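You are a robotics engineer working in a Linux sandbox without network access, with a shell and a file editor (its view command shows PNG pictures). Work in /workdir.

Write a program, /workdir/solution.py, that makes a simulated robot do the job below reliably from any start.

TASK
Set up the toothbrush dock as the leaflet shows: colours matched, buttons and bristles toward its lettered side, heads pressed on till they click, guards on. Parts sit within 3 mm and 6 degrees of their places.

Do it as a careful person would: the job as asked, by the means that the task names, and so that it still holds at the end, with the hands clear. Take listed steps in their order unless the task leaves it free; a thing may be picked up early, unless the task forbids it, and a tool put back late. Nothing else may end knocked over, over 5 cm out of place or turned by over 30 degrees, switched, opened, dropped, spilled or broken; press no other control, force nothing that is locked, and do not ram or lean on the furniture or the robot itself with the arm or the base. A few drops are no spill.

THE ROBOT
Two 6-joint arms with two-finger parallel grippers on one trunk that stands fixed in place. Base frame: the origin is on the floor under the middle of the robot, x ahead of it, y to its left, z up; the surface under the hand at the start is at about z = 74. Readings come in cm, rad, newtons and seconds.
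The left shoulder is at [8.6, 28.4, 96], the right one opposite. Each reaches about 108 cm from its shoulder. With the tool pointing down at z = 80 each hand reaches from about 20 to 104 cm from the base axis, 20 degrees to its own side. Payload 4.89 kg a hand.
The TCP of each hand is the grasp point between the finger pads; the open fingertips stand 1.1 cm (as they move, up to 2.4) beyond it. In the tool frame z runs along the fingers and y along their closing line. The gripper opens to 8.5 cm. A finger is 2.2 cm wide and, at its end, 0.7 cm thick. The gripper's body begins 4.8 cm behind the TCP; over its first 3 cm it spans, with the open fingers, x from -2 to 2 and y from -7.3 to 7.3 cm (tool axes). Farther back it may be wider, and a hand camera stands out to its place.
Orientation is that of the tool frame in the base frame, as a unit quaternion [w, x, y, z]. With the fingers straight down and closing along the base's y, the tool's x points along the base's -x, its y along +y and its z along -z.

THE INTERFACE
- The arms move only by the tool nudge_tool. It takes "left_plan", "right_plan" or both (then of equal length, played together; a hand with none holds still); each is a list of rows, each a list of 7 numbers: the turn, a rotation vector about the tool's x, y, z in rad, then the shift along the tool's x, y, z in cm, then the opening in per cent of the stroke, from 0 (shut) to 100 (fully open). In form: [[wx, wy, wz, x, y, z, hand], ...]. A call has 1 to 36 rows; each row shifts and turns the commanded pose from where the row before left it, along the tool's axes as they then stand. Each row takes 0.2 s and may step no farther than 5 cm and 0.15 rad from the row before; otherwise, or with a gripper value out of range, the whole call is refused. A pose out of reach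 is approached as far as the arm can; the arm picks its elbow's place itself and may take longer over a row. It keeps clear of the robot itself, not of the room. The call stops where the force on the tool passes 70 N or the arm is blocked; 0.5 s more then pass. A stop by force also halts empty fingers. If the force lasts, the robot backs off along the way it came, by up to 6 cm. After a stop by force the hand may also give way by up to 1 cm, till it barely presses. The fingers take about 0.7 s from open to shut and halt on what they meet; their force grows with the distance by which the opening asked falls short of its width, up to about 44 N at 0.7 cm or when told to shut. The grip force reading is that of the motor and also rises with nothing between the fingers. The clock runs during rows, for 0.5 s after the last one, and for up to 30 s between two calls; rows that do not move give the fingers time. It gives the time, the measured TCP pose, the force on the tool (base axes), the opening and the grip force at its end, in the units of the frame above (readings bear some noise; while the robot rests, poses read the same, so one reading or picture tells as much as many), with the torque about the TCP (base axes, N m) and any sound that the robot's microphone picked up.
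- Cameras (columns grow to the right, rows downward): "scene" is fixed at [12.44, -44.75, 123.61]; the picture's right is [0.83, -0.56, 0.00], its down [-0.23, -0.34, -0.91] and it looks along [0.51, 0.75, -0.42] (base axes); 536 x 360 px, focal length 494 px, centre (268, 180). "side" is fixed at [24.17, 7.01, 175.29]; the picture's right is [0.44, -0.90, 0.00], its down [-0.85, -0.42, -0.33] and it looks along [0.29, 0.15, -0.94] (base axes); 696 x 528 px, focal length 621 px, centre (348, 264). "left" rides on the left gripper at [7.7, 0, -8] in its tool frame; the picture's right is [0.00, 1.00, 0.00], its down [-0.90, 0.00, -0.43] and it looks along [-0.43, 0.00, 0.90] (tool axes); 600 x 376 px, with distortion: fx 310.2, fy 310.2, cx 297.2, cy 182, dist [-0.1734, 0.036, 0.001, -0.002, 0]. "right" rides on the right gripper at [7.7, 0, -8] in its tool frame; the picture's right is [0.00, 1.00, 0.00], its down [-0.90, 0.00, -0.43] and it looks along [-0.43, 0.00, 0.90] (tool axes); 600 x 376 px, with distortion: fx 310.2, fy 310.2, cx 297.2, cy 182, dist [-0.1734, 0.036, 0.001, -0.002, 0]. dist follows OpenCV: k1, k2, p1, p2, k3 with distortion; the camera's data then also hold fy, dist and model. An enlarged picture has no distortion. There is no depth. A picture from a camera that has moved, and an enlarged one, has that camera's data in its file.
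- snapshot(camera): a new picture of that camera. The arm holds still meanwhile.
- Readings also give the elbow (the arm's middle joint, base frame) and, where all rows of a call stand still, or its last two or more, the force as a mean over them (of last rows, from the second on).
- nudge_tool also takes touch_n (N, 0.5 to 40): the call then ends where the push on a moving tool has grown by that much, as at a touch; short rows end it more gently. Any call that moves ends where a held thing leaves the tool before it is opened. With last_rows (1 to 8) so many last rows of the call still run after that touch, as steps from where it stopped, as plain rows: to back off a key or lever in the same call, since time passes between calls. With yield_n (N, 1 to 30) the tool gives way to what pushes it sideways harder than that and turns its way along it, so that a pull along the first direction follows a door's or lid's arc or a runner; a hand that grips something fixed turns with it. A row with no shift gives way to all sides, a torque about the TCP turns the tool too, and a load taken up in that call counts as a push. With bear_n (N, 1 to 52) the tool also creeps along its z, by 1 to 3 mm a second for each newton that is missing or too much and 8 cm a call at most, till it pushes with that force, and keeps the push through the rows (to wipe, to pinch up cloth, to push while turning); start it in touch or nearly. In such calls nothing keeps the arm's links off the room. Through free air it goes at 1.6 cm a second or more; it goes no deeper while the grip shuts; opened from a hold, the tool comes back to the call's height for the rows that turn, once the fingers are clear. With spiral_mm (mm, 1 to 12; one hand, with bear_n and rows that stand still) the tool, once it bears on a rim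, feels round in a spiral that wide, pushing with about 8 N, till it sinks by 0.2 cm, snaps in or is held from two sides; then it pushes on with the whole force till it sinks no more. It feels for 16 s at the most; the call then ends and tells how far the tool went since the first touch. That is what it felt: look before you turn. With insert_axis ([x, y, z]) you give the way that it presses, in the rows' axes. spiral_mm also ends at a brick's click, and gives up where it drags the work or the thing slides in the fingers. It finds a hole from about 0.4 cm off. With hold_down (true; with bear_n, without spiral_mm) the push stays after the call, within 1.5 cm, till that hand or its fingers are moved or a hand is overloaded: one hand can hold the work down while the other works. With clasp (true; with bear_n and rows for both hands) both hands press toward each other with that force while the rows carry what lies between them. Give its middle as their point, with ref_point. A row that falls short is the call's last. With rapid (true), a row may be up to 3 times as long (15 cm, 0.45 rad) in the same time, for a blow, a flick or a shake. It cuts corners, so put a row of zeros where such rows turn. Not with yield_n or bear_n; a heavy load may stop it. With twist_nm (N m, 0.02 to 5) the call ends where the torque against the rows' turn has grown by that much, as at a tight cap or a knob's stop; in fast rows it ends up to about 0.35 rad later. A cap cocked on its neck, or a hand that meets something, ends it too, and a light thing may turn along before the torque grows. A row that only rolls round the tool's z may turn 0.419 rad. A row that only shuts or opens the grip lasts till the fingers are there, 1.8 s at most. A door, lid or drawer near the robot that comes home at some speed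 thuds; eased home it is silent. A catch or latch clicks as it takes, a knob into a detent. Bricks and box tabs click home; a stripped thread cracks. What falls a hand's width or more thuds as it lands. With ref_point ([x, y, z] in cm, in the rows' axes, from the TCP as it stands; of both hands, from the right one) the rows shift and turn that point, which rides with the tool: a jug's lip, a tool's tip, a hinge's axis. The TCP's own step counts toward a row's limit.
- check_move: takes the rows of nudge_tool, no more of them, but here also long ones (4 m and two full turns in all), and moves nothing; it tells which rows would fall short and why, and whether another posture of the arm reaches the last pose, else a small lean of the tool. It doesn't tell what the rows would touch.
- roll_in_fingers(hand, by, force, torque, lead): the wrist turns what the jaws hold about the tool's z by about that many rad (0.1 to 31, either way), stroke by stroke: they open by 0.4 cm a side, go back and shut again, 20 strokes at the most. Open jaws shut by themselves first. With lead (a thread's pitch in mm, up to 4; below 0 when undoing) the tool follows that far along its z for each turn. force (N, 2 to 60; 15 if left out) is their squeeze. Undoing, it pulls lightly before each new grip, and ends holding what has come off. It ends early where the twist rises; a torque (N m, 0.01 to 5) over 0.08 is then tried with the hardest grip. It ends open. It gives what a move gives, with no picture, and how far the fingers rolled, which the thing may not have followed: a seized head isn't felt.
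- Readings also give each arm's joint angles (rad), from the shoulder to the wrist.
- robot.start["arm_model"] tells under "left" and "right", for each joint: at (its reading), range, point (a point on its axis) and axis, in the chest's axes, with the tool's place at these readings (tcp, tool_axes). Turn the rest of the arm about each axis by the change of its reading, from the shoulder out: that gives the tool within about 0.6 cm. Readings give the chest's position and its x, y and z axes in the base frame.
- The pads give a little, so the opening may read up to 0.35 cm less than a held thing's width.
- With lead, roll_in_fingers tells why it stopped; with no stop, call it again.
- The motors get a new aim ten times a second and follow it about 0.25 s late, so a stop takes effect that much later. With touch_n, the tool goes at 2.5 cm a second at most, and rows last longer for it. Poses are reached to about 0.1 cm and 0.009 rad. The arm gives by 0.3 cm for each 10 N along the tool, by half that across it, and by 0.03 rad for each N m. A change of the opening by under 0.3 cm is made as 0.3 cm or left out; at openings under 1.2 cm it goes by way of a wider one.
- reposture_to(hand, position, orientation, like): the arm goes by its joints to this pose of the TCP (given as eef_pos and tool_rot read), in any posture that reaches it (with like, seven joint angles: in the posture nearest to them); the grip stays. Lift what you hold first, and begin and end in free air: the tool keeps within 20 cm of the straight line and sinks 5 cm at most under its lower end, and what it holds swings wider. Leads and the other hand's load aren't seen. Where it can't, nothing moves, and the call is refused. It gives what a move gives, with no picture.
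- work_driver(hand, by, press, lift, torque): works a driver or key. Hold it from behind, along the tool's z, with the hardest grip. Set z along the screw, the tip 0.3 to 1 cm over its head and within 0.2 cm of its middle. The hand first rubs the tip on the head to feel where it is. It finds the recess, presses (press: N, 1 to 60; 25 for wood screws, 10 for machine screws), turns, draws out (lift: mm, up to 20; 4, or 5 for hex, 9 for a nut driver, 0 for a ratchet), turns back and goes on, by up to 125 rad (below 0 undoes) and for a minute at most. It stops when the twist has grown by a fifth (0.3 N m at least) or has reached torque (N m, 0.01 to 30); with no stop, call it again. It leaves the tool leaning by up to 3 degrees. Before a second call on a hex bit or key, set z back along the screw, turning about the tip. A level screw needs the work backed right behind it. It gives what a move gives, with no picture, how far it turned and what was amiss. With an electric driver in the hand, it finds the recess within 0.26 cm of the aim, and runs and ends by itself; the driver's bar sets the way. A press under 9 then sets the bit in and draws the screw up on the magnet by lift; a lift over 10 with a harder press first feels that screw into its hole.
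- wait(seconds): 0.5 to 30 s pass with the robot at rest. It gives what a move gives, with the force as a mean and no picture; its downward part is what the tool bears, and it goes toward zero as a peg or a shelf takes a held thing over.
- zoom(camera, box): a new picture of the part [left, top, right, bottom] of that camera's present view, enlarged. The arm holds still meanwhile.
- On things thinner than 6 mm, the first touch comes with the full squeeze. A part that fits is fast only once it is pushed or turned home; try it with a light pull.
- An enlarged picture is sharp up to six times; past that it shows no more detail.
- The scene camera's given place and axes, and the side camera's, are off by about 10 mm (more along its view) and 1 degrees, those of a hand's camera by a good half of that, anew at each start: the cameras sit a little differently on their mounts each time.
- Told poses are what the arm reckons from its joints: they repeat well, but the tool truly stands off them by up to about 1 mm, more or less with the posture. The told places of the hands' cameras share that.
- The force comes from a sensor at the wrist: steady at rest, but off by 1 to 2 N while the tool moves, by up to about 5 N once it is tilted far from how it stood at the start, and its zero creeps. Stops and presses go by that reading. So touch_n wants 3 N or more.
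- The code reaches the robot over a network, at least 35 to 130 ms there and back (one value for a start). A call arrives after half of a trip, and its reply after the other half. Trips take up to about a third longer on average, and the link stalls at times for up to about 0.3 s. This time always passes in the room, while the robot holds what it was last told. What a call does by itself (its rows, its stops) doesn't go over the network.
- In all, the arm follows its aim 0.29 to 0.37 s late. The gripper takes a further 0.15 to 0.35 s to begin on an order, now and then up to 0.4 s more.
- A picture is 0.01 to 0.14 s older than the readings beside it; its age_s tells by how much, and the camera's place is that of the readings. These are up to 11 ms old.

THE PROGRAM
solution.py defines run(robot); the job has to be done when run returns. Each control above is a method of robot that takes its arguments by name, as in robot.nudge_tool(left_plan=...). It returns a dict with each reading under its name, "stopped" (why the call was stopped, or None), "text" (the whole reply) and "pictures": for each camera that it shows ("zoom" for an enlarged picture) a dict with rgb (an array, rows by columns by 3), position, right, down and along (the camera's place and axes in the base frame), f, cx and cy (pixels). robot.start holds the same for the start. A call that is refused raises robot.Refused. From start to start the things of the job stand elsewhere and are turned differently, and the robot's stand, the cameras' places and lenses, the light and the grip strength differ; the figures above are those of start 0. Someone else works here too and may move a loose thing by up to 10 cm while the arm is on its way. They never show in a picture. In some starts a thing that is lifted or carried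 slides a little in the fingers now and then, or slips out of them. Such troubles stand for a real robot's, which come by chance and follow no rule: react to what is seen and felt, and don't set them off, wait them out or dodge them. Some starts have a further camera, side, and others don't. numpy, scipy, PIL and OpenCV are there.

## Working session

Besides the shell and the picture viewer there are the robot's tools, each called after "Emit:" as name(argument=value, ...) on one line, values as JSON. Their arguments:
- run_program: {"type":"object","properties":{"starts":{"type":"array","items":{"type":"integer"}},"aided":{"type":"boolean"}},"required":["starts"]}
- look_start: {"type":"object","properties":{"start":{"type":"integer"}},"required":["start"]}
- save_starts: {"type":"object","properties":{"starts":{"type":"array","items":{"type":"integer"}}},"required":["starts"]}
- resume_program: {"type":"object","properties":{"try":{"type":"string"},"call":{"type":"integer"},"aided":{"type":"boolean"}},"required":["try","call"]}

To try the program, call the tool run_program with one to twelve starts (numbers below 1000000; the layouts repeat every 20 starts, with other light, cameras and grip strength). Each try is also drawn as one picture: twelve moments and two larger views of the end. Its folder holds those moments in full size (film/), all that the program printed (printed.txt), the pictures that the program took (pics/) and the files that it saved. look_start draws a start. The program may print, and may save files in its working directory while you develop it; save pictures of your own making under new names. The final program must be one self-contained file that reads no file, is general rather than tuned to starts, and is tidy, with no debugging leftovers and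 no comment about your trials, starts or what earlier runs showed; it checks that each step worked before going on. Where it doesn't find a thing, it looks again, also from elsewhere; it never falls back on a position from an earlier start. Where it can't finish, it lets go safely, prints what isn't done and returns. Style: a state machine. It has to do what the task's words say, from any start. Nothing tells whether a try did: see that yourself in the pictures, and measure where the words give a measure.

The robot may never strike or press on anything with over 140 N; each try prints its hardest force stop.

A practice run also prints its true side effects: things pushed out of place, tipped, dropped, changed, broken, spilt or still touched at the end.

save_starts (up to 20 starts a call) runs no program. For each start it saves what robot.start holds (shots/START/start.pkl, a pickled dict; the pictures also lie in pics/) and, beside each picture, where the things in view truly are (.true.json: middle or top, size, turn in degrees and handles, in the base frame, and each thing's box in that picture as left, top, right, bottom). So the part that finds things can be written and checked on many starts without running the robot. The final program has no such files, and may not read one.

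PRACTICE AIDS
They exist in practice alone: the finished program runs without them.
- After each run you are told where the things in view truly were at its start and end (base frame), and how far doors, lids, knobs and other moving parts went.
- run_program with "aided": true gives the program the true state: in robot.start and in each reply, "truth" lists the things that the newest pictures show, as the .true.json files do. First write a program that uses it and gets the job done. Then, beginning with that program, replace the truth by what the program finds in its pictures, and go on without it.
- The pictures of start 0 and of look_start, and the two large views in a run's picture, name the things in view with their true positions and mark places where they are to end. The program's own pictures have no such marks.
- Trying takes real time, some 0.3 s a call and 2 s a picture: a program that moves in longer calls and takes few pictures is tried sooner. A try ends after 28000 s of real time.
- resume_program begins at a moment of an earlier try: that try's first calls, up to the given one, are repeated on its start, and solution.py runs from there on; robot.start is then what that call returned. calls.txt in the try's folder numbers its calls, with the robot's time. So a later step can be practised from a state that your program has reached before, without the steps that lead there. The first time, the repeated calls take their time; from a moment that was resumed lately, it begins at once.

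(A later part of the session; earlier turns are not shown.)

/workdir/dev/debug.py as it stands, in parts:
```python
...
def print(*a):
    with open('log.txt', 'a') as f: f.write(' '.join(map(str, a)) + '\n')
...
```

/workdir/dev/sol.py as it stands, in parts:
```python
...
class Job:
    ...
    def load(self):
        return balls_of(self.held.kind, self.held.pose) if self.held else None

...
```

```bash
cd /workdir && cat src/i_job.py
```

```text
# ----------------------------------------------------------------------------------------- job

SURVEY_HEIGHT = 108
SURVEY_PLACES = ((47, -5), (47, 15), (47, 35), (47, 55), (63, 55), (63, 35), (63, 15), (63, -5))
SURVEY_CHANGES = ((0, 0, 180), (-3, 10, 140), (-3, -8, 220))  # shift and bearing, from survey to survey
CALIBRATION_VIEWS = ((180, 30), (90, 55), (90, 5), (-90, 5), (-90, 55), (180, 55), (30, 30))
DOCK_TOP = block((-5, 5), (-14, 14), (0, 0))
# A part that touches no higher than this above its seat has found its way on.
ENTERED = {"handle": 1.2, "ring": 0.45, "head": 1.65, "guard": 0.7}
AWKWARD = 12  # the cost from which on a grasp is worth a second thought
MOST_TROUBLES, MOST_PICKS = 18, 50


def around(points, margin):
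    return block(*np.c_[points.min(0) - margin, points.max(0) + margin])


def unseen_side(part, views):
    """Bearings from which a part has yet to be seen to know which way it faces; or None."""
    if part.lying:
        sides, within = [part.pose[:3, 2], -part.pose[:3, 2]], 40
    else:
        sides, within = [part.pose[:3, 0]] if part.kind == "handle" else [], 45
    seen = np.array([unit((view.camera[:3, 3] - part.middle)[:2]) for view in views])
    for side in sides:
        if (seen @ unit(side[:2])).max() < np.cos(np.radians(within)):
            return bearing_of(side) + np.r_[-30:31:15]
    return None


class Job:
    """The state machine. Each state does one thing, checks it and gives the next state."""

    def __init__(self, robot):
        self.robot, self.arm, self.bench = robot, Arm(robot), Bench()
        self.eye = Eye(robot, self.arm)
        self.calibrated, self.dock_searched, self.overview, self.counts = False, False, None, Counter()
        self.grasp, self.goal, self.faults = None, None, []

    def run(self):
        """A state that fails leads to the recovery; from there on, each failure leads nearer to the end."""
        state = self.start
        endings = {self.recover: self.give_up, self.give_up: self.let_down, self.let_down: self.finish,
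                   self.finish: None}
        while state:
            try:
                state = state()
            except (Trouble, self.robot.Refused, ValueError, cv2.error) as trouble:
                print(f"{state.__name__}: {trouble}")
                self.counts["troubles"] += 1
                state = endings.get(state, self.recover)

    # Moving and looking

    @property
    def held(self):
        return self.bench.held

    @property
    def load(self):
        return balls_of(self.held.kind, self.held.pose) if self.held else None

    def go(self, goal, *spared, **caution):
        """Goes to a pose over the top of things; the caution applies to the last stretch."""
        tool, bench = self.arm.aim, self.bench
        below, inward = 0, 0
        if self.held:
            part = self.held.at(tool @ self.held.pose)
            below, inward = tool[2, 3] - part.floor, bench.front + INLAND - part.middle[0]
        safe = bench.table + (25 if bench.step in ("head", "guard") else 21) + max(below, 2.4)
        stops = route(tool, goal, self.arm.gap, bench.space(*spared), safe, self.load, inward)
        if not stops:
            raise OutOfReach("there is no clear way")
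        for goals, options in ((stops[:-1], {}), (stops[-1:], caution)) if caution else ((stops, {}),):
            self.arm.move(*goals, step=3 if self.held else 4, **options)

    def look_from(self, points, look, bearings):
        """The view of some points from the best of the bearings, with its bearing; or None."""
        options = viewpoints((points.min(0) + points.max(0)) / 2, look, bearings, self.eye.mount, self.arm.gap,
                             self.bench.space(), self.load)
        for _, bearing, pose in options[:3]:
            try:
                self.go(pose)
                return self.eye.picture(points, self.held), bearing
            except OutOfReach:
                self.arm.withdraw(SURVEY_HEIGHT, self.bench.cabinet)
        return None

    def look_twice(self, points, look, bearing=None):
        """Two views of some points from different sides; the first from about the bearing, if it can be."""
        first = bearing is not None and self.look_from(points, look, bearing + np.r_[0, -15, 15])
        if bearing is None:
            bearing = SURVEY_CHANGES[(self.counts["surveys"] - 1) % len(SURVEY_CHANGES)][2]
        first = (first or self.look_from(points, look, bearing + np.r_[-40:41:20])
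                 or self.look_from(points, look, bearing + np.r_[60:301:20]))
        if not first:
            return []
        view, bearing = first
        second = (self.look_from(points, look, bearing + np.r_[60:121:20, -120:-59:20])
                  or self.look_from(points, look, bearing + np.r_[30, -30, 150, -150]))
        return [view, second[0]] if second else [view]

    def inspect(self, guess, reach, heights, bearing=None):
        """Looks closely for a part about the guess. Gives the part and the views of it, or None."""
        look, margin = Look(21, (35, 25, 45, 55)), 2.3
        if guess.kind in STANDS and guess.lying:
            look, margin = Look(28, (30, 20, 40), 17), 3.0
        elif guess.kind == "handle":
            look, margin = Look(27, (45, 38, 55)), 1.2
        points = around(guess.points, margin)
        views, others = self.look_twice(points, look, bearing), self.bench.neighbours(guess)
        for _ in range(4):
            match = views and recognise(guess, views, reach, heights, others)
            if not match or not match.sure:
                return None
            part = match.part
            if part.colour and colour_seen(part, views, others) != part.colour:
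                return None
            bearings = unseen_side(part, views)
            seen = bearings is not None and self.look_from(points, look._replace(slants=(50, 40)), bearings)
            if not seen or part.lying and mostly_hidden(part, seen[0], others):
                break
            views.append(seen[0])
        return part, views

    def verify(self, guess):
        """Inspects a guess for a loose part, and puts what is found there in its place."""
        found = self.inspect(guess, 1.3, (-0.3, 0, 0.3), self.bench.open_side(guess))
        self.bench.forget(guess)
        if found:
            self.bench.add(*found)

    def measure_held(self, view, points, trusted):
        """Finds how the part lies in the fingers. Gives whether it does, and whether it seemed to have moved.

        What lies behind the part can pass for its edge, so a change has to show against a second background.
        """
        view.held = None
        match, moved = in_fingers(self.held, self.grasp.height, [view], trusted)
        doubted = not trusted and (moved or match.edges < 0.5)
        if doubted:
            start = self.arm.aim
            self.arm.move(shift(z=5) @ start, step=1.5)
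            second = self.eye.picture(points + 5 * UP)
            second.told = view.told
            self.arm.move(start, step=1.5, touch_n=8)
            match, moved = in_fingers(self.held, self.grasp.height, [view, second])
        view.held = self.held.at(inv(view.tool) @ match.part.pose)
        if moved and match.good:
            self.bench.held = view.held
        return match.good, doubted

    def measure_seat(self, view):
        """Finds the seat for the held part from what it is to go on."""
        kind, socket = self.held.kind, self.goal.socket
        base = self.bench.dock if kind == "handle" else self.bench.seat("head" if kind == "guard" else "handle", socket)
        others = [part for part in self.bench.fitted if apart(part, self.goal.part) > 1]
        if kind == "head":
            base.kind = "ringed handle"
        play = SLIDING * (1, 1, 1, 1, 1, 1e-3 if kind in ("ring", "head") else 0.02)
        above = self.goal.part.floor - (3 if kind in ("ring", "head") else 5.3)
        match = locate([base], [view], 0.7, (0,), play, others=others, above=above)
        if not match.good:
            raise Trouble(f"the {base} is not where it was")
        return match.part.pose @ inv(base.pose) @ self.goal.part.pose

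    def line_up(self, aside):
        """Brings the held part right over its seat. Gives the tool's height once it is seated, or None."""
        trusted = False
        for _ in range(4):
            base = self.goal.part.pose[:3, 3] + [(0, 0, -1.5), (0, 0, 2.4)]
            points = np.vstack([around(placed(self.arm.pose, self.held.points), 0.8), around(base, 1.8)])
            view = self.eye.picture(points, self.held)
            found, doubted = self.measure_held(view, points, trusted)
            if not found:
                return None
            trusted, pose = trusted or doubted, view.tool @ view.held.pose
            seat = self.measure_seat(view)
            wanted = frame(HOVER * UP + aside * unit(view.tool[:3, 0] * (1, 1, 0))) @ seat
            error = untwist(inv(wanted) @ pose)
            if norm(error[:2]) < 0.07 and norm(error[3:]) < 0.025:
                break
            self.arm.move(wanted @ inv(pose) @ self.arm.aim, step=1, touch_n=8)
        return (seat @ inv(view.held.pose))[2, 3]

    def examine(self, place):
        """Looks at a place in the dock and notes it as done if its part sits there. Gives what was found."""
        seat = self.bench.seat(*place)
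        tall = seat.kind == "handle"
        found = self.inspect(seat, 0.6, (0, 0.7, 1.4, 2.1), heading(seat.pose) if tall else None)
        if found and sits(found[0], seat, 0.27, min((2 if tall else 3.5) + self.counts[place], 5.5)):
            self.bench.settle(place)
        return found

    def touch_down(self):
        """Lowers the held part till it touches. Gives how high above the table that seems to be."""
        def height():
            return self.held.at(self.arm.pose @ self.held.pose).floor - self.bench.table

        self.arm.lower(height() + 2.5)
        return height()

    def dock_at(self, guess):
        """The dock as two closer views show it about the guess, or None."""
        views = self.look_twice(placed(guess.pose, DOCK_TOP), Look(36, (25, 15, 35)))
        level = shift(z=self.bench.table + DOCK_HEIGHT - guess.pose[2, 3]) @ guess.pose
        guesses = [guess.at(level @ turn("z", angle)) for angle in range(-10, 11, 2)]
        fitted = [self.bench.seat(*place) for place in self.bench.done | self.bench.tried]
        fitted = [part.at(level @ inv(self.bench.dock.pose) @ part.pose) for part in fitted]
        for reach in (1.2, 3.5) if views else ():
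            match = locate(guesses, views, reach, (0,), SLIDING, others=fitted)
            if match.edges > 0.63:
                return match.part
        return None

    def let_go(self):
        """Opens the fingers and draws them up clear of the part."""
        part = self.held.at(self.arm.pose @ self.held.pose)
        self.arm.grip(self.grasp.gap)
        self.bench.held = None
        rise = max(part.points[:, 2].max() + 4 - self.arm.aim[2, 3], 4)
        self.arm.move(shift(z=rise) @ self.arm.aim, step=1.2)
        return part

    # States

    def start(self):
        self.arm.park_other()
        return self.survey

    def survey(self):
        """Looks over the whole table, each time from other places."""
        dx, dy, bearing = SURVEY_CHANGES[self.counts["surveys"] % len(SURVEY_CHANGES)]
        self.counts["surveys"] += 1
        self.arm.withdraw(SURVEY_HEIGHT, self.bench.cabinet)
        views = []
        for x, y in SURVEY_PLACES:
            x = max(x + dx, self.bench.front + 8) if self.held else x + dx  # what is held stays over the table
            try:
                self.arm.move(shift(x, y + dy, SURVEY_HEIGHT) @ turn("z", bearing) @ DOWN, step=4)
            except OutOfReach:
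                self.arm.unwind()
                raise
            views.append(self.eye.picture(held=self.held))
        self.overview, self.dock_searched = Survey(views), False
        return self.find_dock if self.calibrated else self.calibrate

    def calibrate(self):
        """Looks at the dock from all round, to learn its place and how the camera sits on the hand."""
        bench = self.bench
        self.eye.balance(self.overview.views)
        bench.dock = next(iter(self.overview.docks()), None)
        if not bench.dock:
            raise Trouble("the dock is not in sight")
        bench.chart(self.overview)
        looks = [self.look_from(placed(bench.dock.pose, DOCK_TOP), Look(27, (slant,)), bearing + np.r_[0, -20, 20])
                 for bearing, slant in CALIBRATION_VIEWS]
        views = [seen[0] for seen in looks if seen]
        bench.guesses.clear()
        if self.eye.calibrate(bench.dock, views) > 0.035:
            self.eye.error = np.eye(4)
            raise Trouble("the views of the dock do not agree")
        self.calibrated = True
        bench.table, bench.cabinet = bench.dock.pose[2, 3] - DOCK_HEIGHT, bench.dock.pose[0, 3] + 21
        bench.chart(self.overview)
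        return self.take_stock

    def find_dock(self):
        """Finds the dock where it was last seen, or else where the survey suggests."""
        dock = next(filter(None, map(self.dock_at, [self.bench.dock, *self.overview.docks()])), None)
        if not dock:
            raise Trouble("the dock is not found")
        self.bench.dock = dock
        self.bench.chart(self.overview)
        return self.carry if self.held else self.check

    def measure_dock(self):
        """Measures the dock anew, before a part on it is judged a second time."""
        dock = self.dock_at(self.bench.dock)
        if not dock:
            raise Trouble("the dock is not where it was")
        self.bench.dock = dock
        return self.check

    def take_stock(self):
        """Looks closely at the places where the parts for the present step may be."""
        bench = self.bench
        if not bench.step:
            return self.review
        while guesses := [guess for guess in bench.guessed if guess.kind == bench.step]:
            self.verify(guesses[0])
        if not bench.due and self.dock_searched:
            raise Trouble(f"no {bench.step} is found")
        return self.choose if bench.due else self.search_dock

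    def search_dock(self):
        """Looks on and round the dock from both sides, since the survey shows little of what has fallen there."""
        bench, self.dock_searched = self.bench, True
        points = around(bench.dock_body.points, 4)
        looks = [self.look_from(points, Look(30, (45, 35, 55), 20), heading(bench.dock.pose) + side + np.r_[0, -20, 20])
                 for side in (-30, 30, 150, 210)]
        views = [seen[0] for seen in looks if seen]
        for key in [key for key in bench.wanted if key[0] == bench.step and views]:
            for guesses in bench.perches(*key):
                match = locate(guesses, views, 2.6, (0,), LOOSE, others=[bench.dock_body, *bench.fitted])
                if match.evidence > 0:
                    bench.guess(match.part, match.evidence / 300)
        return self.take_stock

    def choose(self):
        """Picks the next part and the way to grasp it."""
        self.counts["picks"] += 1
        if self.counts["picks"] > MOST_PICKS:
            return self.give_up
        self.grasp = self.bench.best_grasp()
        if self.bench.crowding and (not self.grasp or self.grasp.cost > AWKWARD):
            return self.reconsider
        if not self.grasp:
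            raise Trouble(f"no {self.bench.step} can be grasped")
        return self.approach

    def reconsider(self):
        """Looks at what is only guessed to be near the parts that are due: it may leave the hand more room."""
        while self.bench.crowding:
            self.verify(self.bench.crowding[0])
        return self.choose

    def approach(self):
        """Comes over the chosen part and makes sure that it is still there."""
        _, part, tool, gap, rise, _ = self.grasp
        self.bench.failed.append(tool)  # till the part is held
        self.arm.grip(gap)
        self.go(shift(z=rise) @ tool, part, touch_n=8)
        view = self.eye.picture(around(part.points, 1.5))
        above = part.floor + 2.5 if part.kind == "handle" and part.upright else -np.inf
        play = SLIDING * (1, 1, 1, 1, 1, 1e-3 if part.kind == "ring" else 0.05)
        match = locate([part], [view], 0.5, (0,), play, others=self.bench.neighbours(part), above=above)
        if not match.good:
            del self.bench.loose[part]
            raise Trouble(f"the {part} is not where it was")
        tool = frame(match.part.middle - part.middle) @ tool
        part.pose = match.part.pose
        self.arm.move(shift(z=rise) @ tool @ inv(view.tool) @ self.arm.aim, step=1)
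        return self.pick

    def pick(self):
        """Grasps and lifts the part, if the fingers get down to it and close to its width."""
        _, part, tool, gap, rise, height = self.grasp
        if self.arm.lower(rise, step=0.5) and self.arm.pose[2, 3] > tool[2, 3] + 0.3:
            self.arm.move(shift(z=rise) @ self.arm.aim, step=1)
            return self.choose
        self.arm.grip(0)
        held = squared(part.at(inv(self.eye.picture().tool) @ part.pose), height)
        if abs(self.arm.gap - held.span(height)[1]) > 0.35:
            self.arm.grip(gap)
            raise Trouble(f"the fingers did not close on the {part}")
        self.bench.held, self.goal = held, None
        del self.bench.loose[part], self.bench.failed[-1]
        self.arm.move(shift(z=3) @ self.arm.aim, step=0.5)
        self.arm.move(shift(z=rise - 3) @ self.arm.aim, step=1.5)
        self.counts["misses"] = 0
        return self.carry

    def carry(self):
        """Takes the held part over its place, or else over a bare spot where it can be grasped anew."""
        bench, held, (_, part, tool, gap, _, _) = self.bench, self.held, self.grasp
        self.goal = self.counts["misses"] < 2 and bench.best_goal(bench.socket_goals(part), held, gap)
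        self.goal = self.goal or bench.best_goal(bench.rest_goals(held.at(tool @ held.pose)), held, gap)
        if not self.goal:
            raise Trouble(f"there is no place for the {held}")
        self.go(shift(z=HOVER) @ self.goal.part.pose @ inv(held.pose), touch_n=8)
        return self.insert if self.goal.socket else self.put_down

    def insert(self):
        """Lowers the part onto its seat, by sight and then by touch; tries a little aside if it does not enter."""
        kind = self.held.kind
        for aside in (0, 0, 0.15, -0.15, 0.3, -0.3):
            seated, start = self.line_up(aside), self.arm.aim
            if seated is None:
                break
            touched = self.arm.lower(self.arm.pose[2, 3] - seated + 1.5, touch=8 if kind == "head" else 4)
            if touched and self.arm.pose[2, 3] - seated < ENTERED[kind]:
                return self.press if kind == "head" else self.release
            self.arm.move(start, step=1)
        self.counts["misses"] += 2
        return self.carry

    def press(self):
        """Presses a head on till it clicks."""
        if self.arm.press(55):
            self.bench.settle(("head", self.goal.socket))
            self.let_go()
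            return self.take_stock
        self.counts["misses"] += 1
        self.arm.move(shift(z=HOVER) @ self.arm.aim, step=0.5)
        return self.carry

    def release(self):
        """Leaves the part on its seat and looks whether it sits right."""
        place = self.held.kind, self.goal.socket
        self.bench.tried.add(place)
        self.counts[place] += 1
        self.let_go()
        self.examine(place)
        return self.take_stock if place in self.bench.done else self.measure_dock

    def put_down(self):
        """Sets the part on the table, to be grasped anew; if something is in the way there, tries elsewhere."""
        start = self.arm.aim
        if self.touch_down() > 1.4 and self.counts["misses"] < 4:
            self.counts["misses"] = max(self.counts["misses"], 2) + 1
            self.bench.bare *= away_from([self.goal.part.middle], 6)
            self.arm.move(start, step=1)
            return self.carry
        part = self.let_go()
        self.bench.guess(part.at(shift(z=self.bench.table - part.floor) @ part.pose))
        return self.take_stock

    def check(self):
        """Looks at the parts whose place in the dock is in doubt; those that sit badly count as loose again."""
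        for place in sorted(self.bench.tried):
            found = self.examine(place)
            if found and place not in self.bench.done:
                self.bench.tried.discard(place)
                self.bench.add(*found)
        return self.take_stock

    def review(self):
        """Looks over the finished brushes, since work on one part may have moved another."""
        bench, self.faults = self.bench, []
        self.counts["reviews"] += 1
        for socket in COLOURS:
            seats = [bench.seat(kind, socket) for kind in STEPS]
            upper = placed(seats[0].pose, block((-1.5, 1.5), (-1.5, 1.5), (7.5, 22.7)))
            views = self.look_twice(upper, Look(26, (50, 42, 58)), heading(bench.dock.pose))
            for seat in seats if views else []:
                others = [part for part in bench.fitted if part.kind != seat.kind or apart(part, seat) > 1]
                play = LEVEL * (1, 1, 1, 1, 1, 1e-3 if seat.kind in ("ring", "head") else 1)
                match = locate([seat], views, 0.4, (0,), play, others=others, above=bench.dock.pose[2, 3])
                if match.edges < 0.3 or not sits(match.part, seat, 0.3, 6):
                    self.faults.append((seat.kind, socket))
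        if self.counts["reviews"] == 1 and any(kind == "guard" for kind, _ in self.faults):
            bench.doubt({place for place in self.faults if place[0] == "guard"})
            return self.check
        return self.finish

    def recover(self):
        """Takes note of what the hand still holds, and begins again with a look round."""
        bench, self.arm.aim = self.bench, self.arm.pose
        if self.held:
            self.arm.grip(0)
        if self.held and self.arm.gap < 0.3:
            doubtful = {place for place in bench.done if place[0] == self.held.kind != "head"}
            if self.goal and self.goal.socket:
                doubtful.add((self.held.kind, self.goal.socket))
            bench.doubt(doubtful)
            bench.held = None
        if not self.held and self.arm.opening == 0:
            self.arm.grip(3)
        return self.survey if self.counts["troubles"] < MOST_TROUBLES else self.give_up

    def give_up(self):
        """Takes whatever the hand holds over a bare spot."""
        if self.held:
            bench, part = self.bench, self.held.at(self.arm.pose @ self.held.pose)
            self.arm.withdraw(SURVEY_HEIGHT, bench.cabinet)
            goal = bench.best_goal(bench.rest_goals(part), self.held, self.grasp.gap)
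            if goal:
                self.go(shift(z=HOVER) @ goal.part.pose @ inv(self.held.pose), touch_n=8)
        return self.let_down

    def let_down(self):
        if self.held:
            self.touch_down()
            self.let_go()
        return self.finish

    def finish(self):
        """Tells what is not done and takes the hand clear."""
        for kind, socket in sorted({*self.bench.missing, *self.faults}):
            print(f"Not done: the {kind} at the {socket} socket is not in its place.")
        self.arm.withdraw(SURVEY_HEIGHT + 4, self.bench.cabinet)
        return None


def run(robot):
    Job(robot).run()
```

Emit:
run_program(starts=[124,125,126,127,128,129,130,131])

```text
start 124: the program ran to its end; ended at 1642 s after 743 calls; force stops 0; side effects: none; picture: runs/046_start124/film.png
truly, at the start (base frame, cm): toothbrush dock middle [70.9, 24.0, 75.8], turned -170.0 degrees; blue toothbrush handle middle [77.8, 49.7, 82.7], turned -90.0 degrees; blue marker ring middle [65.6, 49.4, 75.0], turned 35.0 degrees; bristle guard middle [80.6, -11.3, 75.7], turned -20.0 degrees; green toothbrush handle middle [77.8, 60.9, 82.7], turned -90.0 degrees; green marker ring middle [64.6, 45.8, 75.0], turned 1.0 degrees; bristle guard middle [70.2, -3.4, 75.7], turned -122.0 degrees; orange toothbrush handle middle [77.8, 44.1, 82.7], turned -90.0 degrees; orange marker ring middle [60.0, 67.6, 74.4], turned -178.0 degrees; bristle guard middle [70.9, -15.1, 75.7], turned 76.0 degrees; purple toothbrush handle middle [77.8, 55.3, 82.7], turned -90.0 degrees; purple marker ring middle [73.8, 55.6, 75.0], turned -176.0 degrees; bristle guard middle [66.8, -16.0, 75.7], turned -13.0 degrees; brush head middle [74.5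, 3.0, 78.4], turned -81.0 degrees; brush head middle [75.4, -2.4, 78.4], turned -81.0 degrees; brush head middle [76.2, -7.7, 78.4], turned -81.0 degrees
truly, at the end (base frame, cm): toothbrush dock middle [70.9, 24.0, 75.8], turned -170.0 degrees; blue toothbrush handle middle [79.8, 25.6, 83.3], turned -171.0 degrees; blue marker ring middle [79.9, 25.6, 89.1], turned 37.0 degrees; bristle guard middle [79.8, 26.0, 96.1], turned 10.0 degrees; green toothbrush handle middle [73.9, 24.6, 83.3], turned -172.0 degrees; green marker ring middle [74.0, 24.6, 89.1], turned -4.0 degrees; bristle guard middle [62.0, 22.8, 96.1], turned -171.0 degrees; orange toothbrush handle middle [68.0, 23.5, 83.3], turned -171.0 degrees; orange marker ring middle [68.0, 23.5, 89.1], turned 177.0 degrees; bristle guard middle [67.9, 23.9, 96.1], turned 10.0 degrees; purple toothbrush handle middle [62.1, 22.5, 83.3], turned -170.0 degrees; purple marker ring middle [62.1, 22.5, 89.1], turned 179.0 degrees; bristle guard middle [73.9, 24.9, 96.2], turned 9.0 degrees; brush head middle [62.1, 22.7, 93.3], turned -171.0 degrees; brush head middle [79.8, 25.8, 93.3], turned -170.0 degrees; brush head middle [73.9, 24.8, 93.3], turned -170.0 degrees
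carry: stopped in row 9 (left hand): the held thing left the tool; the commanded pose is now the measured one
carry: stopped in row 7 (left hand): the held thing left the tool; the commanded pose is now the measured one

start 125: the program ran to its end; ended at 2968 s after 1330 calls; force stops 0; side effects: brush guard on the floor; picture: runs/046_start125/film.png
truly, at the start (base frame, cm): toothbrush dock middle [69.3, 8.8, 75.8], turned 37.0 degrees; blue toothbrush handle middle [70.2, 33.3, 82.7], turned -95.0 degrees; blue marker ring middle [65.1, 32.2, 75.0], turned 172.0 degrees; bristle guard middle [67.6, -15.1, 75.7], turned -171.0 degrees; green toothbrush handle middle [71.1, 44.5, 82.7], turned -95.0 degrees; green marker ring middle [64.6, 37.0, 75.0], turned -83.0 degrees; bristle guard middle [66.8, -10.5, 75.7], turned -71.0 degrees; orange toothbrush handle middle [69.7, 27.7, 82.7], turned -95.0 degrees; orange marker ring middle [62.0, 46.4, 75.0], turned -180.0 degrees; bristle guard middle [69.5, -29.0, 75.7], turned 35.0 degrees; purple toothbrush handle middle [70.7, 38.9, 82.7], turned -95.0 degrees; purple marker ring middle [62.2, 27.1, 75.0], turned -118.0 degrees; bristle guard middle [60.6, -20.8, 75.7], turned -28.0 degrees; brush head middle [72.0, -11.4, 78.4], turned -86.0 degrees; brush head middle [72.4, -16.8, 78.4], turned -86.0 degrees; brush head middle [72.7, -22.2, 78.4], turned -86.0 degrees
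truly, at the end (base frame, cm): toothbrush dock middle [69.3, 8.8, 75.8], turned 37.0 degrees; blue toothbrush handle middle [62.1, 3.4, 83.3], turned 37.0 degrees; blue marker ring middle [62.2, 3.4, 89.1], turned 148.0 degrees; bristle guard middle [62.4, 3.1, 96.2], turned -143.0 degrees; green toothbrush handle middle [67.0, 7.0, 83.3], turned 35.0 degrees; green marker ring middle [67.0, 7.0, 89.1], turned -136.0 degrees; bristle guard middle [71.9, 10.3, 96.2], turned 37.0 degrees; orange toothbrush handle middle [71.7, 10.7, 83.3], turned 38.0 degrees; orange marker ring middle [71.6, 10.7, 89.1], turned -128.0 degrees; bristle guard middle [67.3, 6.7, 96.2], turned 37.0 degrees; purple toothbrush handle middle [76.4, 14.3, 83.3], turned 34.0 degrees; purple marker ring middle [76.4, 14.3, 89.1], turned -35.0 degrees; bristle guard middle [-43.5, -99.3, 1.1], turned 120.0 degrees; brush head middle [76.5, 14.1, 93.3], turned 37.0 degrees; brush head middle [62.3, 3.2, 93.3], turned 37.0 degrees; brush head middle [67.1, 6.9, 93.3], turned 37.0 degrees
carry: stopped in row 6 (left hand): the held thing left the tool; the commanded pose is now the measured one
carry: stopped in row 7 (left hand): the held thing left the tool; the commanded pose is now the measured one
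take_stock: no guard is found
take_stock: no guard is found
take_stock: no guard is found
take_stock: no guard is found
take_stock: no guard is found
take_stock: no guard is found
take_stock: no guard is found
take_stock: no guard is found
take_stock: no guard is found
take_stock: no guard is found
take_stock: no guard is found
take_stock: no guard is found
take_stock: no guard is found
take_stock: no guard is found
take_stock: no guard is found
take_stock: no guard is found
Not done: the guard at the purple socket is not in its place.

start 126: the program ran to its end; ended at 1784 s after 738 calls; force stops 0; side effects: none; picture: runs/046_start126/film.png
truly, at the start (base frame, cm): toothbrush dock middle [54.5, 18.6, 75.8], turned -155.0 degrees; blue toothbrush handle middle [57.8, 39.7, 82.7], turned -90.0 degrees; blue marker ring middle [53.1, 31.6, 75.0], turned -14.0 degrees; bristle guard middle [45.4, -17.9, 75.7], turned 76.0 degrees; green toothbrush handle middle [57.8, 50.9, 82.7], turned -90.0 degrees; green marker ring middle [53.3, 41.8, 75.0], turned 106.0 degrees; bristle guard middle [60.5, -14.3, 75.7], turned -166.0 degrees; orange toothbrush handle middle [57.8, 34.1, 82.7], turned -90.0 degrees; orange marker ring middle [50.9, 67.1, 74.4], turned 25.0 degrees; bristle guard middle [51.5, -8.0, 75.7], turned -126.0 degrees; purple toothbrush handle middle [57.8, 45.3, 82.7], turned -90.0 degrees; purple marker ring middle [44.5, 38.9, 75.0], turned -34.0 degrees; bristle guard middle [51.5, -19.3, 75.7], turned -91.0 degrees; brush head middle [57.1, -6.4, 78.4], turned -90.0 degrees; brush head middle [57.1, -11.8, 78.4], turned -90.0 degrees; brush head middle [57.1, -17.2, 78.4], turned -90.0 degrees
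truly, at the end (base frame, cm): toothbrush dock middle [54.5, 18.6, 75.8], turned -155.0 degrees; blue toothbrush handle middle [62.7, 22.4, 83.3], turned -156.0 degrees; blue marker ring middle [62.7, 22.4, 89.1], turned 55.0 degrees; bristle guard middle [51.5, 17.7, 96.2], turned 24.0 degrees; green toothbrush handle middle [57.2, 19.9, 83.3], turned -155.0 degrees; green marker ring middle [57.2, 19.8, 89.1], turned 100.0 degrees; bristle guard middle [62.6, 22.8, 96.1], turned -156.0 degrees; orange toothbrush handle middle [51.7, 17.4, 83.3], turned -156.0 degrees; orange marker ring middle [51.7, 17.4, 89.1], turned -86.0 degrees; bristle guard middle [46.2, 15.3, 96.1], turned -156.0 degrees; purple toothbrush handle middle [46.3, 14.9, 83.3], turned -155.0 degrees; purple marker ring middle [46.3, 14.9, 89.1], turned -55.0 degrees; bristle guard middle [57.1, 20.2, 96.2], turned -156.0 degrees; brush head middle [46.2, 15.1, 93.3], turned -156.0 degrees; brush head middle [57.1, 20.0, 93.3], turned -156.0 degrees; brush head middle [51.6, 17.6, 93.3], turned -155.0 degrees
carry: stopped in row 19 (left hand): the held thing left the tool; the commanded pose is now the measured one
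take_stock: no head is found

start 127: the program ran to its end; ended at 1239 s after 548 calls; force stops 0; side effects: none; picture: runs/046_start127/film.png
truly, at the start (base frame, cm): toothbrush dock middle [71.3, 14.8, 75.8], turned 174.0 degrees; blue toothbrush handle middle [77.8, 44.7, 82.7], turned -90.0 degrees; blue marker ring middle [69.4, 43.9, 75.0], turned -23.0 degrees; bristle guard middle [75.7, 1.2, 75.7], turned -64.0 degrees; green toothbrush handle middle [77.8, 55.9, 82.7], turned -90.0 degrees; green marker ring middle [59.2, 38.2, 74.4], turned 83.0 degrees; bristle guard middle [72.5, -14.9, 75.7], turned 149.0 degrees; orange toothbrush handle middle [77.8, 39.1, 82.7], turned -90.0 degrees; orange marker ring middle [65.9, 62.5, 74.4], turned -164.0 degrees; bristle guard middle [66.7, -14.3, 75.7], turned 1.0 degrees; purple toothbrush handle middle [77.8, 50.3, 82.7], turned -90.0 degrees; purple marker ring middle [64.4, 47.3, 75.0], turned -75.0 degrees; bristle guard middle [61.3, -23.7, 75.1], turned 176.0 degrees; brush head middle [79.3, -1.6, 78.4], turned -96.0 degrees; brush head middle [78.8, -6.9, 78.4], turned -96.0 degrees; brush head middle [78.3, -12.3, 78.4], turned -96.0 degrees
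truly, at the end (base frame, cm): toothbrush dock middle [71.3, 14.8, 75.8], turned 174.0 degrees; blue toothbrush handle middle [80.3, 14.0, 83.3], turned 173.0 degrees; blue marker ring middle [80.4, 13.9, 89.1], turned -29.0 degrees; bristle guard middle [62.4, 16.1, 96.1], turned -6.0 degrees; green toothbrush handle middle [74.4, 14.5, 83.3], turned 173.0 degrees; green marker ring middle [74.4, 14.6, 89.1], turned 94.0 degrees; bristle guard middle [74.4, 14.9, 96.1], turned 174.0 degrees; orange toothbrush handle middle [68.4, 15.0, 83.3], turned 173.0 degrees; orange marker ring middle [68.4, 15.0, 89.1], turned 116.0 degrees; bristle guard middle [80.4, 14.3, 96.2], turned -5.0 degrees; purple toothbrush handle middle [62.3, 15.7, 83.3], turned 174.0 degrees; purple marker ring middle [62.3, 15.7, 89.1], turned -81.0 degrees; bristle guard middle [68.4, 15.4, 96.2], turned 175.0 degrees; brush head middle [62.4, 15.9, 93.3], turned 174.0 degrees; brush head middle [68.4, 15.2, 93.3], turned 174.0 degrees; brush head middle [74.4, 14.7, 93.3], turned 174.0 degrees

start 128: the program ran to its end; ended at 1288 s after 590 calls; force stops 0; side effects: none; picture: runs/046_start128/film.png
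truly, at the start (base frame, cm): toothbrush dock middle [57.3, 14.3, 75.8], turned -114.0 degrees; blue toothbrush handle middle [67.8, 39.7, 82.7], turned -90.0 degrees; blue marker ring middle [54.6, 36.2, 75.0], turned 115.0 degrees; bristle guard middle [53.4, -13.7, 75.7], turned -3.0 degrees; green toothbrush handle middle [67.8, 50.9, 82.7], turned -90.0 degrees; green marker ring middle [61.7, 34.2, 75.0], turned 51.0 degrees; bristle guard middle [55.2, -24.8, 75.7], turned 135.0 degrees; orange toothbrush handle middle [67.8, 34.1, 82.7], turned -90.0 degrees; orange marker ring middle [47.2, 47.4, 74.4], turned 0.0 degrees; bristle guard middle [59.5, -8.3, 75.7], turned 92.0 degrees; purple toothbrush handle middle [67.8, 45.3, 82.7], turned -90.0 degrees; purple marker ring middle [60.1, 39.1, 75.0], turned 59.0 degrees; bristle guard middle [52.0, -19.3, 75.7], turned -57.0 degrees; brush head middle [65.2, -8.4, 78.4], turned -101.0 degrees; brush head middle [64.2, -13.7, 78.4], turned -101.0 degrees; brush head middle [63.2, -19.0, 78.4], turned -101.0 degrees
truly, at the end (base frame, cm): toothbrush dock middle [57.3, 14.3, 75.8], turned -114.0 degrees; blue toothbrush handle middle [61.0, 22.6, 83.3], turned -114.0 degrees; blue marker ring middle [61.0, 22.6, 89.1], turned 144.0 degrees; bristle guard middle [60.8, 22.7, 96.2], turned 65.0 degrees; green toothbrush handle middle [58.6, 17.0, 83.3], turned -115.0 degrees; green marker ring middle [58.6, 17.1, 89.1], turned 58.0 degrees; bristle guard middle [53.3, 6.2, 96.2], turned 65.0 degrees; orange toothbrush handle middle [56.1, 11.5, 83.3], turned -115.0 degrees; orange marker ring middle [56.1, 11.5, 89.1], turned -40.0 degrees; bristle guard middle [55.8, 11.7, 96.2], turned 66.0 degrees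; purple toothbrush handle middle [53.6, 6.1, 83.3], turned -115.0 degrees; purple marker ring middle [53.6, 6.1, 89.1], turned 65.0 degrees; bristle guard middle [58.2, 17.2, 96.2], turned -114.0 degrees; brush head middle [53.4, 6.2, 93.3], turned -115.0 degrees; brush head middle [55.9, 11.6, 93.3], turned -114.0 degrees; brush head middle [60.9, 22.7, 93.3], turned -115.0 degrees
pick: the fingers did not close on the blue ring

start 129: the program ran to its end; ended at 1253 s after 558 calls; force stops 0; side effects: none; picture: runs/046_start129/film.png
truly, at the start (base frame, cm): toothbrush dock middle [67.3, 19.0, 75.8], turned 151.0 degrees; blue toothbrush handle middle [72.8, 44.7, 82.7], turned -90.0 degrees; blue marker ring middle [76.3, 51.2, 75.0], turned 2.0 degrees; bristle guard middle [67.8, -3.7, 75.7], turned -167.0 degrees; green toothbrush handle middle [72.8, 55.9, 82.7], turned -90.0 degrees; green marker ring middle [64.8, 43.1, 75.0], turned -28.0 degrees; bristle guard middle [60.3, -2.5, 75.7], turned 12.0 degrees; orange toothbrush handle middle [72.8, 39.1, 82.7], turned -90.0 degrees; orange marker ring middle [59.5, 55.8, 75.0], turned 28.0 degrees; bristle guard middle [67.0, -11.3, 75.7], turned -153.0 degrees; purple toothbrush handle middle [72.8, 50.3, 82.7], turned -90.0 degrees; purple marker ring middle [68.4, 38.3, 75.0], turned 18.0 degrees; bristle guard middle [60.7, -19.5, 75.7], turned -161.0 degrees; brush head middle [72.1, -1.4, 78.4], turned -90.0 degrees; brush head middle [72.1, -6.8, 78.4], turned -90.0 degrees; brush head middle [72.1, -12.2, 78.4], turned -90.0 degrees
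truly, at the end (base frame, cm): toothbrush dock middle [67.3, 19.0, 75.8], turned 151.0 degrees; blue toothbrush handle middle [75.2, 14.7, 83.3], turned 151.0 degrees; blue marker ring middle [75.2, 14.7, 89.1], turned -28.0 degrees; bristle guard middle [59.6, 23.7, 96.2], turned -29.0 degrees; green toothbrush handle middle [69.9, 17.6, 83.3], turned 150.0 degrees; green marker ring middle [69.9, 17.6, 89.1], turned -28.0 degrees; bristle guard middle [75.4, 15.0, 96.2], turned -29.0 degrees; orange toothbrush handle middle [64.7, 20.5, 83.3], turned 151.0 degrees; orange marker ring middle [64.8, 20.5, 89.1], turned 14.0 degrees; bristle guard middle [70.0, 17.9, 96.2], turned 151.0 degrees; purple toothbrush handle middle [59.5, 23.5, 83.3], turned 150.0 degrees; purple marker ring middle [59.5, 23.5, 89.1], turned 49.0 degrees; bristle guard middle [64.9, 20.8, 96.2], turned 151.0 degrees; brush head middle [75.3, 14.8, 93.3], turned 151.0 degrees; brush head middle [64.8, 20.7, 93.3], turned 151.0 degrees; brush head middle [70.0, 17.8, 93.3], turned 151.0 degrees

start 130: the program ran to its end; ended at 1246 s after 547 calls; force stops 0; side effects: none; picture: runs/046_start130/film.png
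truly, at the start (base frame, cm): toothbrush dock middle [63.1, 14.8, 75.8], turned 169.0 degrees; blue toothbrush handle middle [66.1, 44.7, 82.7], turned -90.0 degrees; blue marker ring middle [53.2, 40.5, 75.0], turned -7.0 degrees; bristle guard middle [52.4, -14.8, 75.7], turned -94.0 degrees; green toothbrush handle middle [66.1, 55.9, 82.7], turned -90.0 degrees; green marker ring middle [52.7, 49.0, 75.0], turned -153.0 degrees; bristle guard middle [60.7, -12.1, 75.7], turned 26.0 degrees; orange toothbrush handle middle [66.1, 39.1, 82.7], turned -90.0 degrees; orange marker ring middle [60.4, 61.0, 74.4], turned -73.0 degrees; bristle guard middle [56.6, -14.3, 75.7], turned -3.0 degrees; purple toothbrush handle middle [66.1, 50.3, 82.7], turned -90.0 degrees; purple marker ring middle [58.9, 48.6, 75.0], turned -19.0 degrees; bristle guard middle [56.6, -0.8, 75.7], turned -17.0 degrees; brush head middle [67.6, -2.5, 78.4], turned -101.0 degrees; brush head middle [66.5, -7.8, 78.4], turned -101.0 degrees; brush head middle [65.5, -13.1, 78.4], turned -101.0 degrees
truly, at the end (base frame, cm): toothbrush dock middle [63.1, 14.8, 75.8], turned 169.0 degrees; blue toothbrush handle middle [71.9, 13.1, 83.3], turned 169.0 degrees; blue marker ring middle [71.8, 13.1, 89.1], turned -18.0 degrees; bristle guard middle [54.4, 16.8, 96.2], turned 169.0 degrees; green toothbrush handle middle [66.0, 14.2, 83.3], turned 169.0 degrees; green marker ring middle [66.1, 14.2, 89.1], turned -164.0 degrees; bristle guard middle [66.1, 14.5, 96.1], turned -11.0 degrees; orange toothbrush handle middle [60.2, 15.4, 83.3], turned 168.0 degrees; orange marker ring middle [60.2, 15.4, 89.1], turned -175.0 degrees; bristle guard middle [72.0, 13.4, 96.1], turned -11.0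 degrees; purple toothbrush handle middle [54.3, 16.5, 83.3], turned 168.0 degrees; purple marker ring middle [54.3, 16.5, 89.1], turned -75.0 degrees; bristle guard middle [60.3, 15.7, 96.2], turned -11.0 degrees; brush head middle [54.3, 16.7, 93.3], turned 169.0 degrees; brush head middle [60.2, 15.6, 93.3], turned 169.0 degrees; brush head middle [66.0, 14.4, 93.3], turned 169.0 degrees

start 131: the program ran to its end; ended at 1446 s after 635 calls; force stops 0; side effects: none; picture: runs/046_start131/film.png
truly, at the start (base frame, cm): toothbrush dock middle [62.8, 15.3, 75.8], turned 140.0 degrees; blue toothbrush handle middle [72.8, 39.7, 82.7], turned -90.0 degrees; blue marker ring middle [61.4, 32.9, 75.0], turned 169.0 degrees; bristle guard middle [65.6, -23.8, 75.7], turned -27.0 degrees; green toothbrush handle middle [72.8, 50.9, 82.7], turned -90.0 degrees; green marker ring middle [67.2, 42.9, 75.0], turned 25.0 degrees; bristle guard middle [75.5, -15.4, 75.7], turned -118.0 degrees; orange toothbrush handle middle [72.8, 34.1, 82.7], turned -90.0 degrees; orange marker ring middle [54.0, 54.0, 74.4], turned 49.0 degrees; bristle guard middle [65.4, -16.1, 75.7], turned -76.0 degrees; purple toothbrush handle middle [72.8, 45.3, 82.7], turned -90.0 degrees; purple marker ring middle [67.9, 31.6, 75.0], turned -9.0 degrees; bristle guard middle [59.8, -19.5, 75.7], turned 25.0 degrees; brush head middle [72.8, -7.9, 78.4], turned -96.0 degrees; brush head middle [72.2, -13.3, 78.4], turned -96.0 degrees; brush head middle [71.6, -18.6, 78.4], turned -96.0 degrees
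truly, at the end (base frame, cm): toothbrush dock middle [62.8, 15.3, 75.8], turned 140.0 degrees; blue toothbrush handle middle [69.7, 9.5, 83.3], turned 138.0 degrees; blue marker ring middle [69.8, 9.5, 89.1], turned -143.0 degrees; bristle guard middle [70.0, 9.8, 96.2], turned -41.0 degrees; green toothbrush handle middle [65.2, 13.3, 83.3], turned 138.0 degrees; green marker ring middle [65.2, 13.4, 89.1], turned 15.0 degrees; bristle guard middle [60.7, 17.4, 96.1], turned -40.0 degrees; orange toothbrush handle middle [60.5, 17.2, 83.3], turned 140.0 degrees; orange marker ring middle [60.5, 17.1, 89.1], turned 21.0 degrees; bristle guard middle [56.2, 21.3, 96.2], turned -40.0 degrees; purple toothbrush handle middle [55.9, 21.1, 83.3], turned 141.0 degrees; purple marker ring middle [55.9, 21.1, 89.1], turned 56.0 degrees; bristle guard middle [65.5, 13.6, 96.2], turned -40.0 degrees; brush head middle [69.9, 9.7, 93.3], turned 140.0 degrees; brush head middle [65.3, 13.5, 93.3], turned 140.0 degrees; brush head middle [60.6, 17.3, 93.3], turned 139.0 degrees
approach: the orange ring is not where it was
```

```bash
cd /workdir; md5sum solution.py; ls runs/046_start125 | head -20; grep -n "left the tool" runs/046_start125/calls.txt | head; wc -l runs/046_start125/calls.txt; sed -n 1,3p runs/046_start125/calls.txt | cut -c1-300; cat dev/t42.py; cat dev/pm.py
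```

```text
9e09895337b82b52c8bc773281e01dd0  solution.py
calls.txt
film
film.png
pics
printed.txt
solution.py
1330 runs/046_start125/calls.txt
1 4.5 s nudge_tool
2 7.2 s nudge_tool
3 8.5 s nudge_tool
import json,glob,sys,numpy as np
r=glob.glob(f'/workdir/runs/{sys.argv[1]}*')[0]
fs=sorted(glob.glob(r+'/pics/*_zoom.json'),key=lambda f:int(f.split('/')[-1].split('_')[0]))
prev=0
for f in fs:
    j=json.load(open(f)); n=int(f.split('/')[-1].split('_')[0])
    wide=j['f']<400 and abs(j['position'][2]-116)<1.5
    if wide and not prev: print(n,end=' ')
    prev=wide
# pm.py RUN FROM TO COLS SCALE : montage of the non-survey pictures
import sys,glob,json
sys.path.insert(0,'/workdir'); from mont import mont
r=sorted(glob.glob(f'/workdir/runs/{sys.argv[1]}*'))[0]; a,b=int(sys.argv[2]),int(sys.argv[3])
fs=[f for f in sorted(glob.glob(r+'/pics/*_zoom.png'),key=lambda f:int(f.split('/')[-1].split('_')[0])) if a<=int(f.split('/')[-1].split('_')[0])<=b]
if len(sys.argv)<7: fs=[f for f in fs if not (lambda j:j['f']<260 and abs(j['position'][2]-116)<1.5)(json.load(open(f[:-3]+'json')))]
print(len(fs)); mont(fs,int(sys.argv[4]),scale=float(sys.argv[5]))
```

View /workdir/runs/046_start125/film.png

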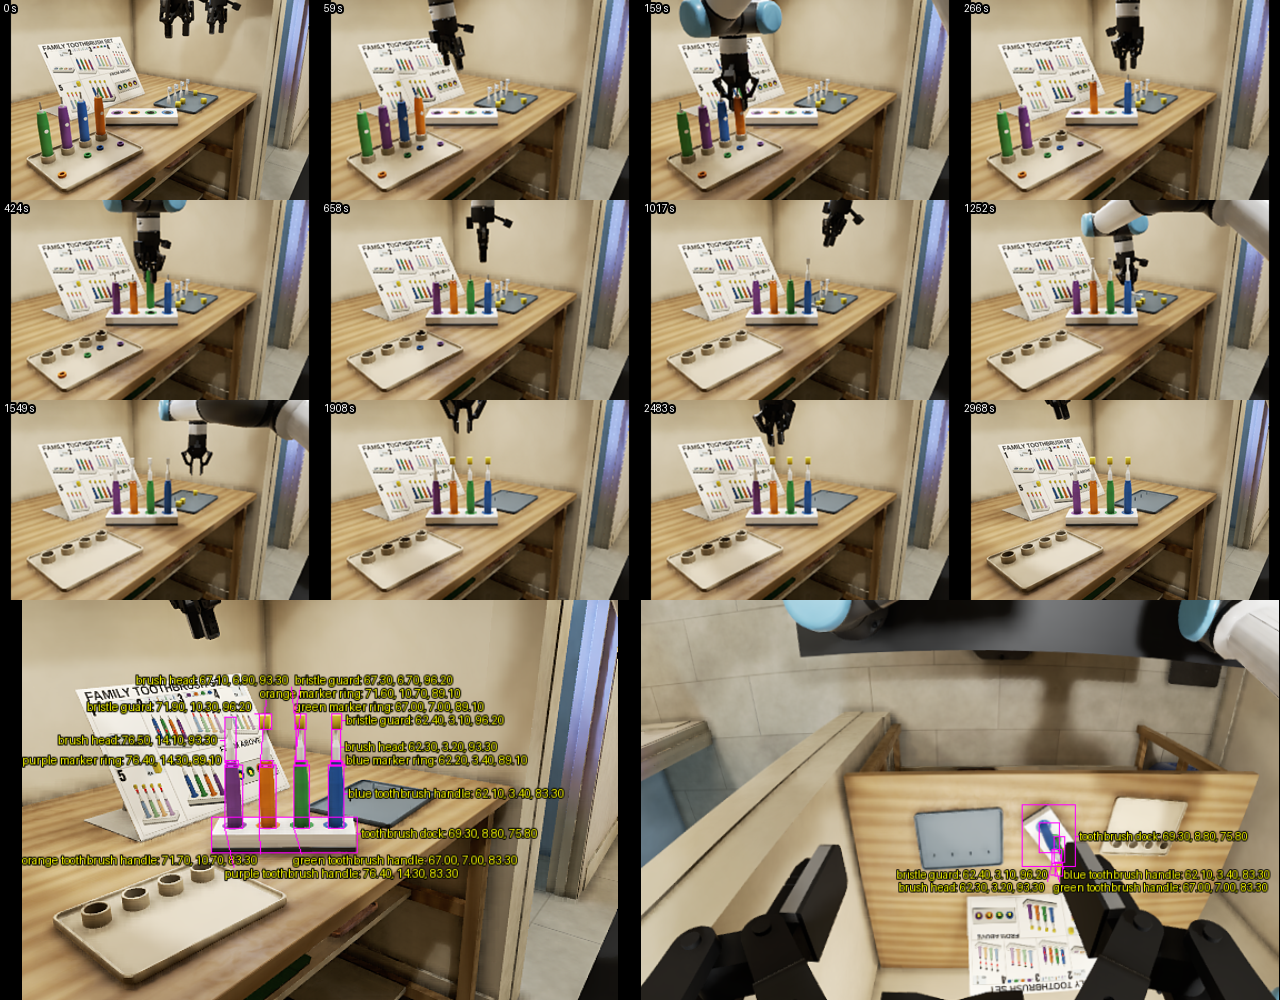

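```bash
cd /workdir; ls -ld --time-style=full-iso src_v6 runs/046_start12[45]/film.png runs/046_start131/film.png; ls -l --time-style=full-iso runs/046_start*/printed.txt | awk '{print $6,$7,$9}'; python3 dev/t42.py 046_start125; echo; cat runs/046_start125/printed.txt | head -5
```

```text
-rw-r--r-- 1 agent agent 1638962 1970-01-01 00:00:00.000000000 +0000 runs/046_start124/film.png
-rw-r--r-- 1 agent agent 1670573 1970-01-01 00:00:00.000000000 +0000 runs/046_start125/film.png
-rw-r--r-- 1 agent agent 1499666 1970-01-01 00:00:00.000000000 +0000 runs/046_start131/film.png
drwxr-xr-x 2 agent agent    4096 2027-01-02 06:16:15.889408243 +0000 src_v6
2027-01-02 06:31:22.148425316 runs/046_start124/printed.txt
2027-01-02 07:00:55.271566360 runs/046_start125/printed.txt
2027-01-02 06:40:09.959520845 runs/046_start126/printed.txt
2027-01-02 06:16:52.910076737 runs/046_start127/printed.txt
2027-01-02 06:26:50.995994038 runs/046_start128/printed.txt
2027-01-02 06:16:53.458013524 runs/046_start129/printed.txt
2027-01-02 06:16:53.246169467 runs/046_start130/printed.txt
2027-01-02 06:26:07.627490058 runs/046_start131/printed.txt
6 451 701 830 871 906 948 988 1023 1065 1099 1139 1181 1219 1254 1294 1328 1362 
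carry: stopped in row 6 (left hand): the held thing left the tool; the commanded pose is now the measured one
carry: stopped in row 7 (left hand): the held thing left the tool; the commanded pose is now the measured one
take_stock: no guard is found
take_stock: no guard is found
take_stock: no guard is found
```

```bash
cd /workdir && python3 - <<'E'
import json,glob
fs=sorted(glob.glob('runs/046_start125/pics/*_zoom.json'),key=lambda f:int(f.split('/')[-1].split('_')[0]))
for f in fs:
    n=int(f.split('/')[-1].split('_')[0])
    if 680<=n<=735 or 810<n<835:
        j=json.load(open(f)); print(n,[round(x,1) for x in j['position']],[round(x,2) for x in j['along']],round(j['f']))
E
sed -n 680,705p runs/046_start125/calls.txt; python3 dev/pm.py 046_start125 680 716 4 0.5 all
```

```text
681 [71.9, -13.8, 90.2] [-0.09, -0.52, -0.85] 718
685 [54.4, -17.3, 90.7] [0.38, -0.19, -0.9] 678
690 [54.2, -17.3, 85.8] [0.39, -0.2, -0.9] 245
701 [38.1, -17.8, 116.1] [0.33, 0.27, -0.9] 245
703 [38.1, 2.1, 116.0] [0.33, 0.28, -0.9] 245
705 [38.1, 22.1, 116.0] [0.33, 0.27, -0.9] 245
707 [38.1, 42.2, 116.0] [0.33, 0.27, -0.9] 245
709 [54.1, 42.2, 116.0] [0.33, 0.27, -0.9] 245
711 [54.1, 22.1, 116.0] [0.33, 0.28, -0.9] 245
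713 [54.1, 2.1, 116.1] [0.33, 0.28, -0.9] 245
715 [54.1, -17.9, 116.0] [0.33, 0.28, -0.9] 245
717 [54.1, 9.1, 110.2] [0.43, -0.0, -0.9] 475
719 [61.8, 22.2, 110.1] [0.21, -0.38, -0.9] 721
721 [64.8, 14.3, 113.3] [0.43, -0.0, -0.9] 764
723 [70.7, 24.6, 113.3] [0.22, -0.38, -0.9] 615
725 [56.3, -19.1, 92.9] [0.41, 0.15, -0.9] 671
727 [58.4, -7.2, 92.9] [0.33, -0.28, -0.9] 625
729 [54.9, -10.9, 92.8] [0.43, -0.0, -0.9] 778
731 [73.0, -0.4, 92.9] [-0.22, -0.37, -0.9] 648
734 [54.7, -28.9, 90.5] [0.54, 0.0, -0.84] 737
812 [61.2, 17.3, 113.2] [0.22, -0.37, -0.9] 613
815 [77.2, -6.2, 100.2] [-0.3, 0.58, -0.76] 245
818 [82.0, -2.6, 100.2] [-0.47, 0.44, -0.76] 245
821 [61.4, 24.2, 100.3] [0.3, -0.57, -0.76] 245
823 [56.7, 20.6, 100.2] [0.48, -0.44, -0.76] 245
825 [57.2, 21.8, 96.4] [0.43, -0.32, -0.84] 699
827 [74.0, 31.3, 93.1] [-0.09, -0.67, -0.74] 817
830 [39.1, -4.7, 115.9] [0.44, -0.0, -0.9] 245
832 [39.2, 15.3, 115.9] [0.43, -0.0, -0.9] 245
834 [39.2, 35.2, 115.9] [0.43, -0.0, -0.9] 245
680 1553.0 s nudge_tool
681 1554.2 s nudge_tool
682 1558.9 s nudge_tool
683 1559.0 s zoom
684 1560.1 s nudge_tool
685 1563.0 s nudge_tool
686 1564.5 s nudge_tool
687 1565.6 s nudge_tool
688 1565.7 s zoom
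689 1568.1 s nudge_tool
690 1569.4 s nudge_tool
691 1573.7 s nudge_tool
692 1575.2 s nudge_tool
693 1575.3 s zoom
694 1576.6 s nudge_tool
695 1576.7 s zoom
696 1582.5 s nudge_tool
697 1583.6 s nudge_tool
698 1584.7 s nudge_tool
699 1586.4 s nudge_tool
700 1589.3 s nudge_tool
701 1589.4 s zoom
702 1592.6 s nudge_tool
703 1592.7 s zoom
704 1596.8 s nudge_tool
705 1597.9 s nudge_tool
11
```

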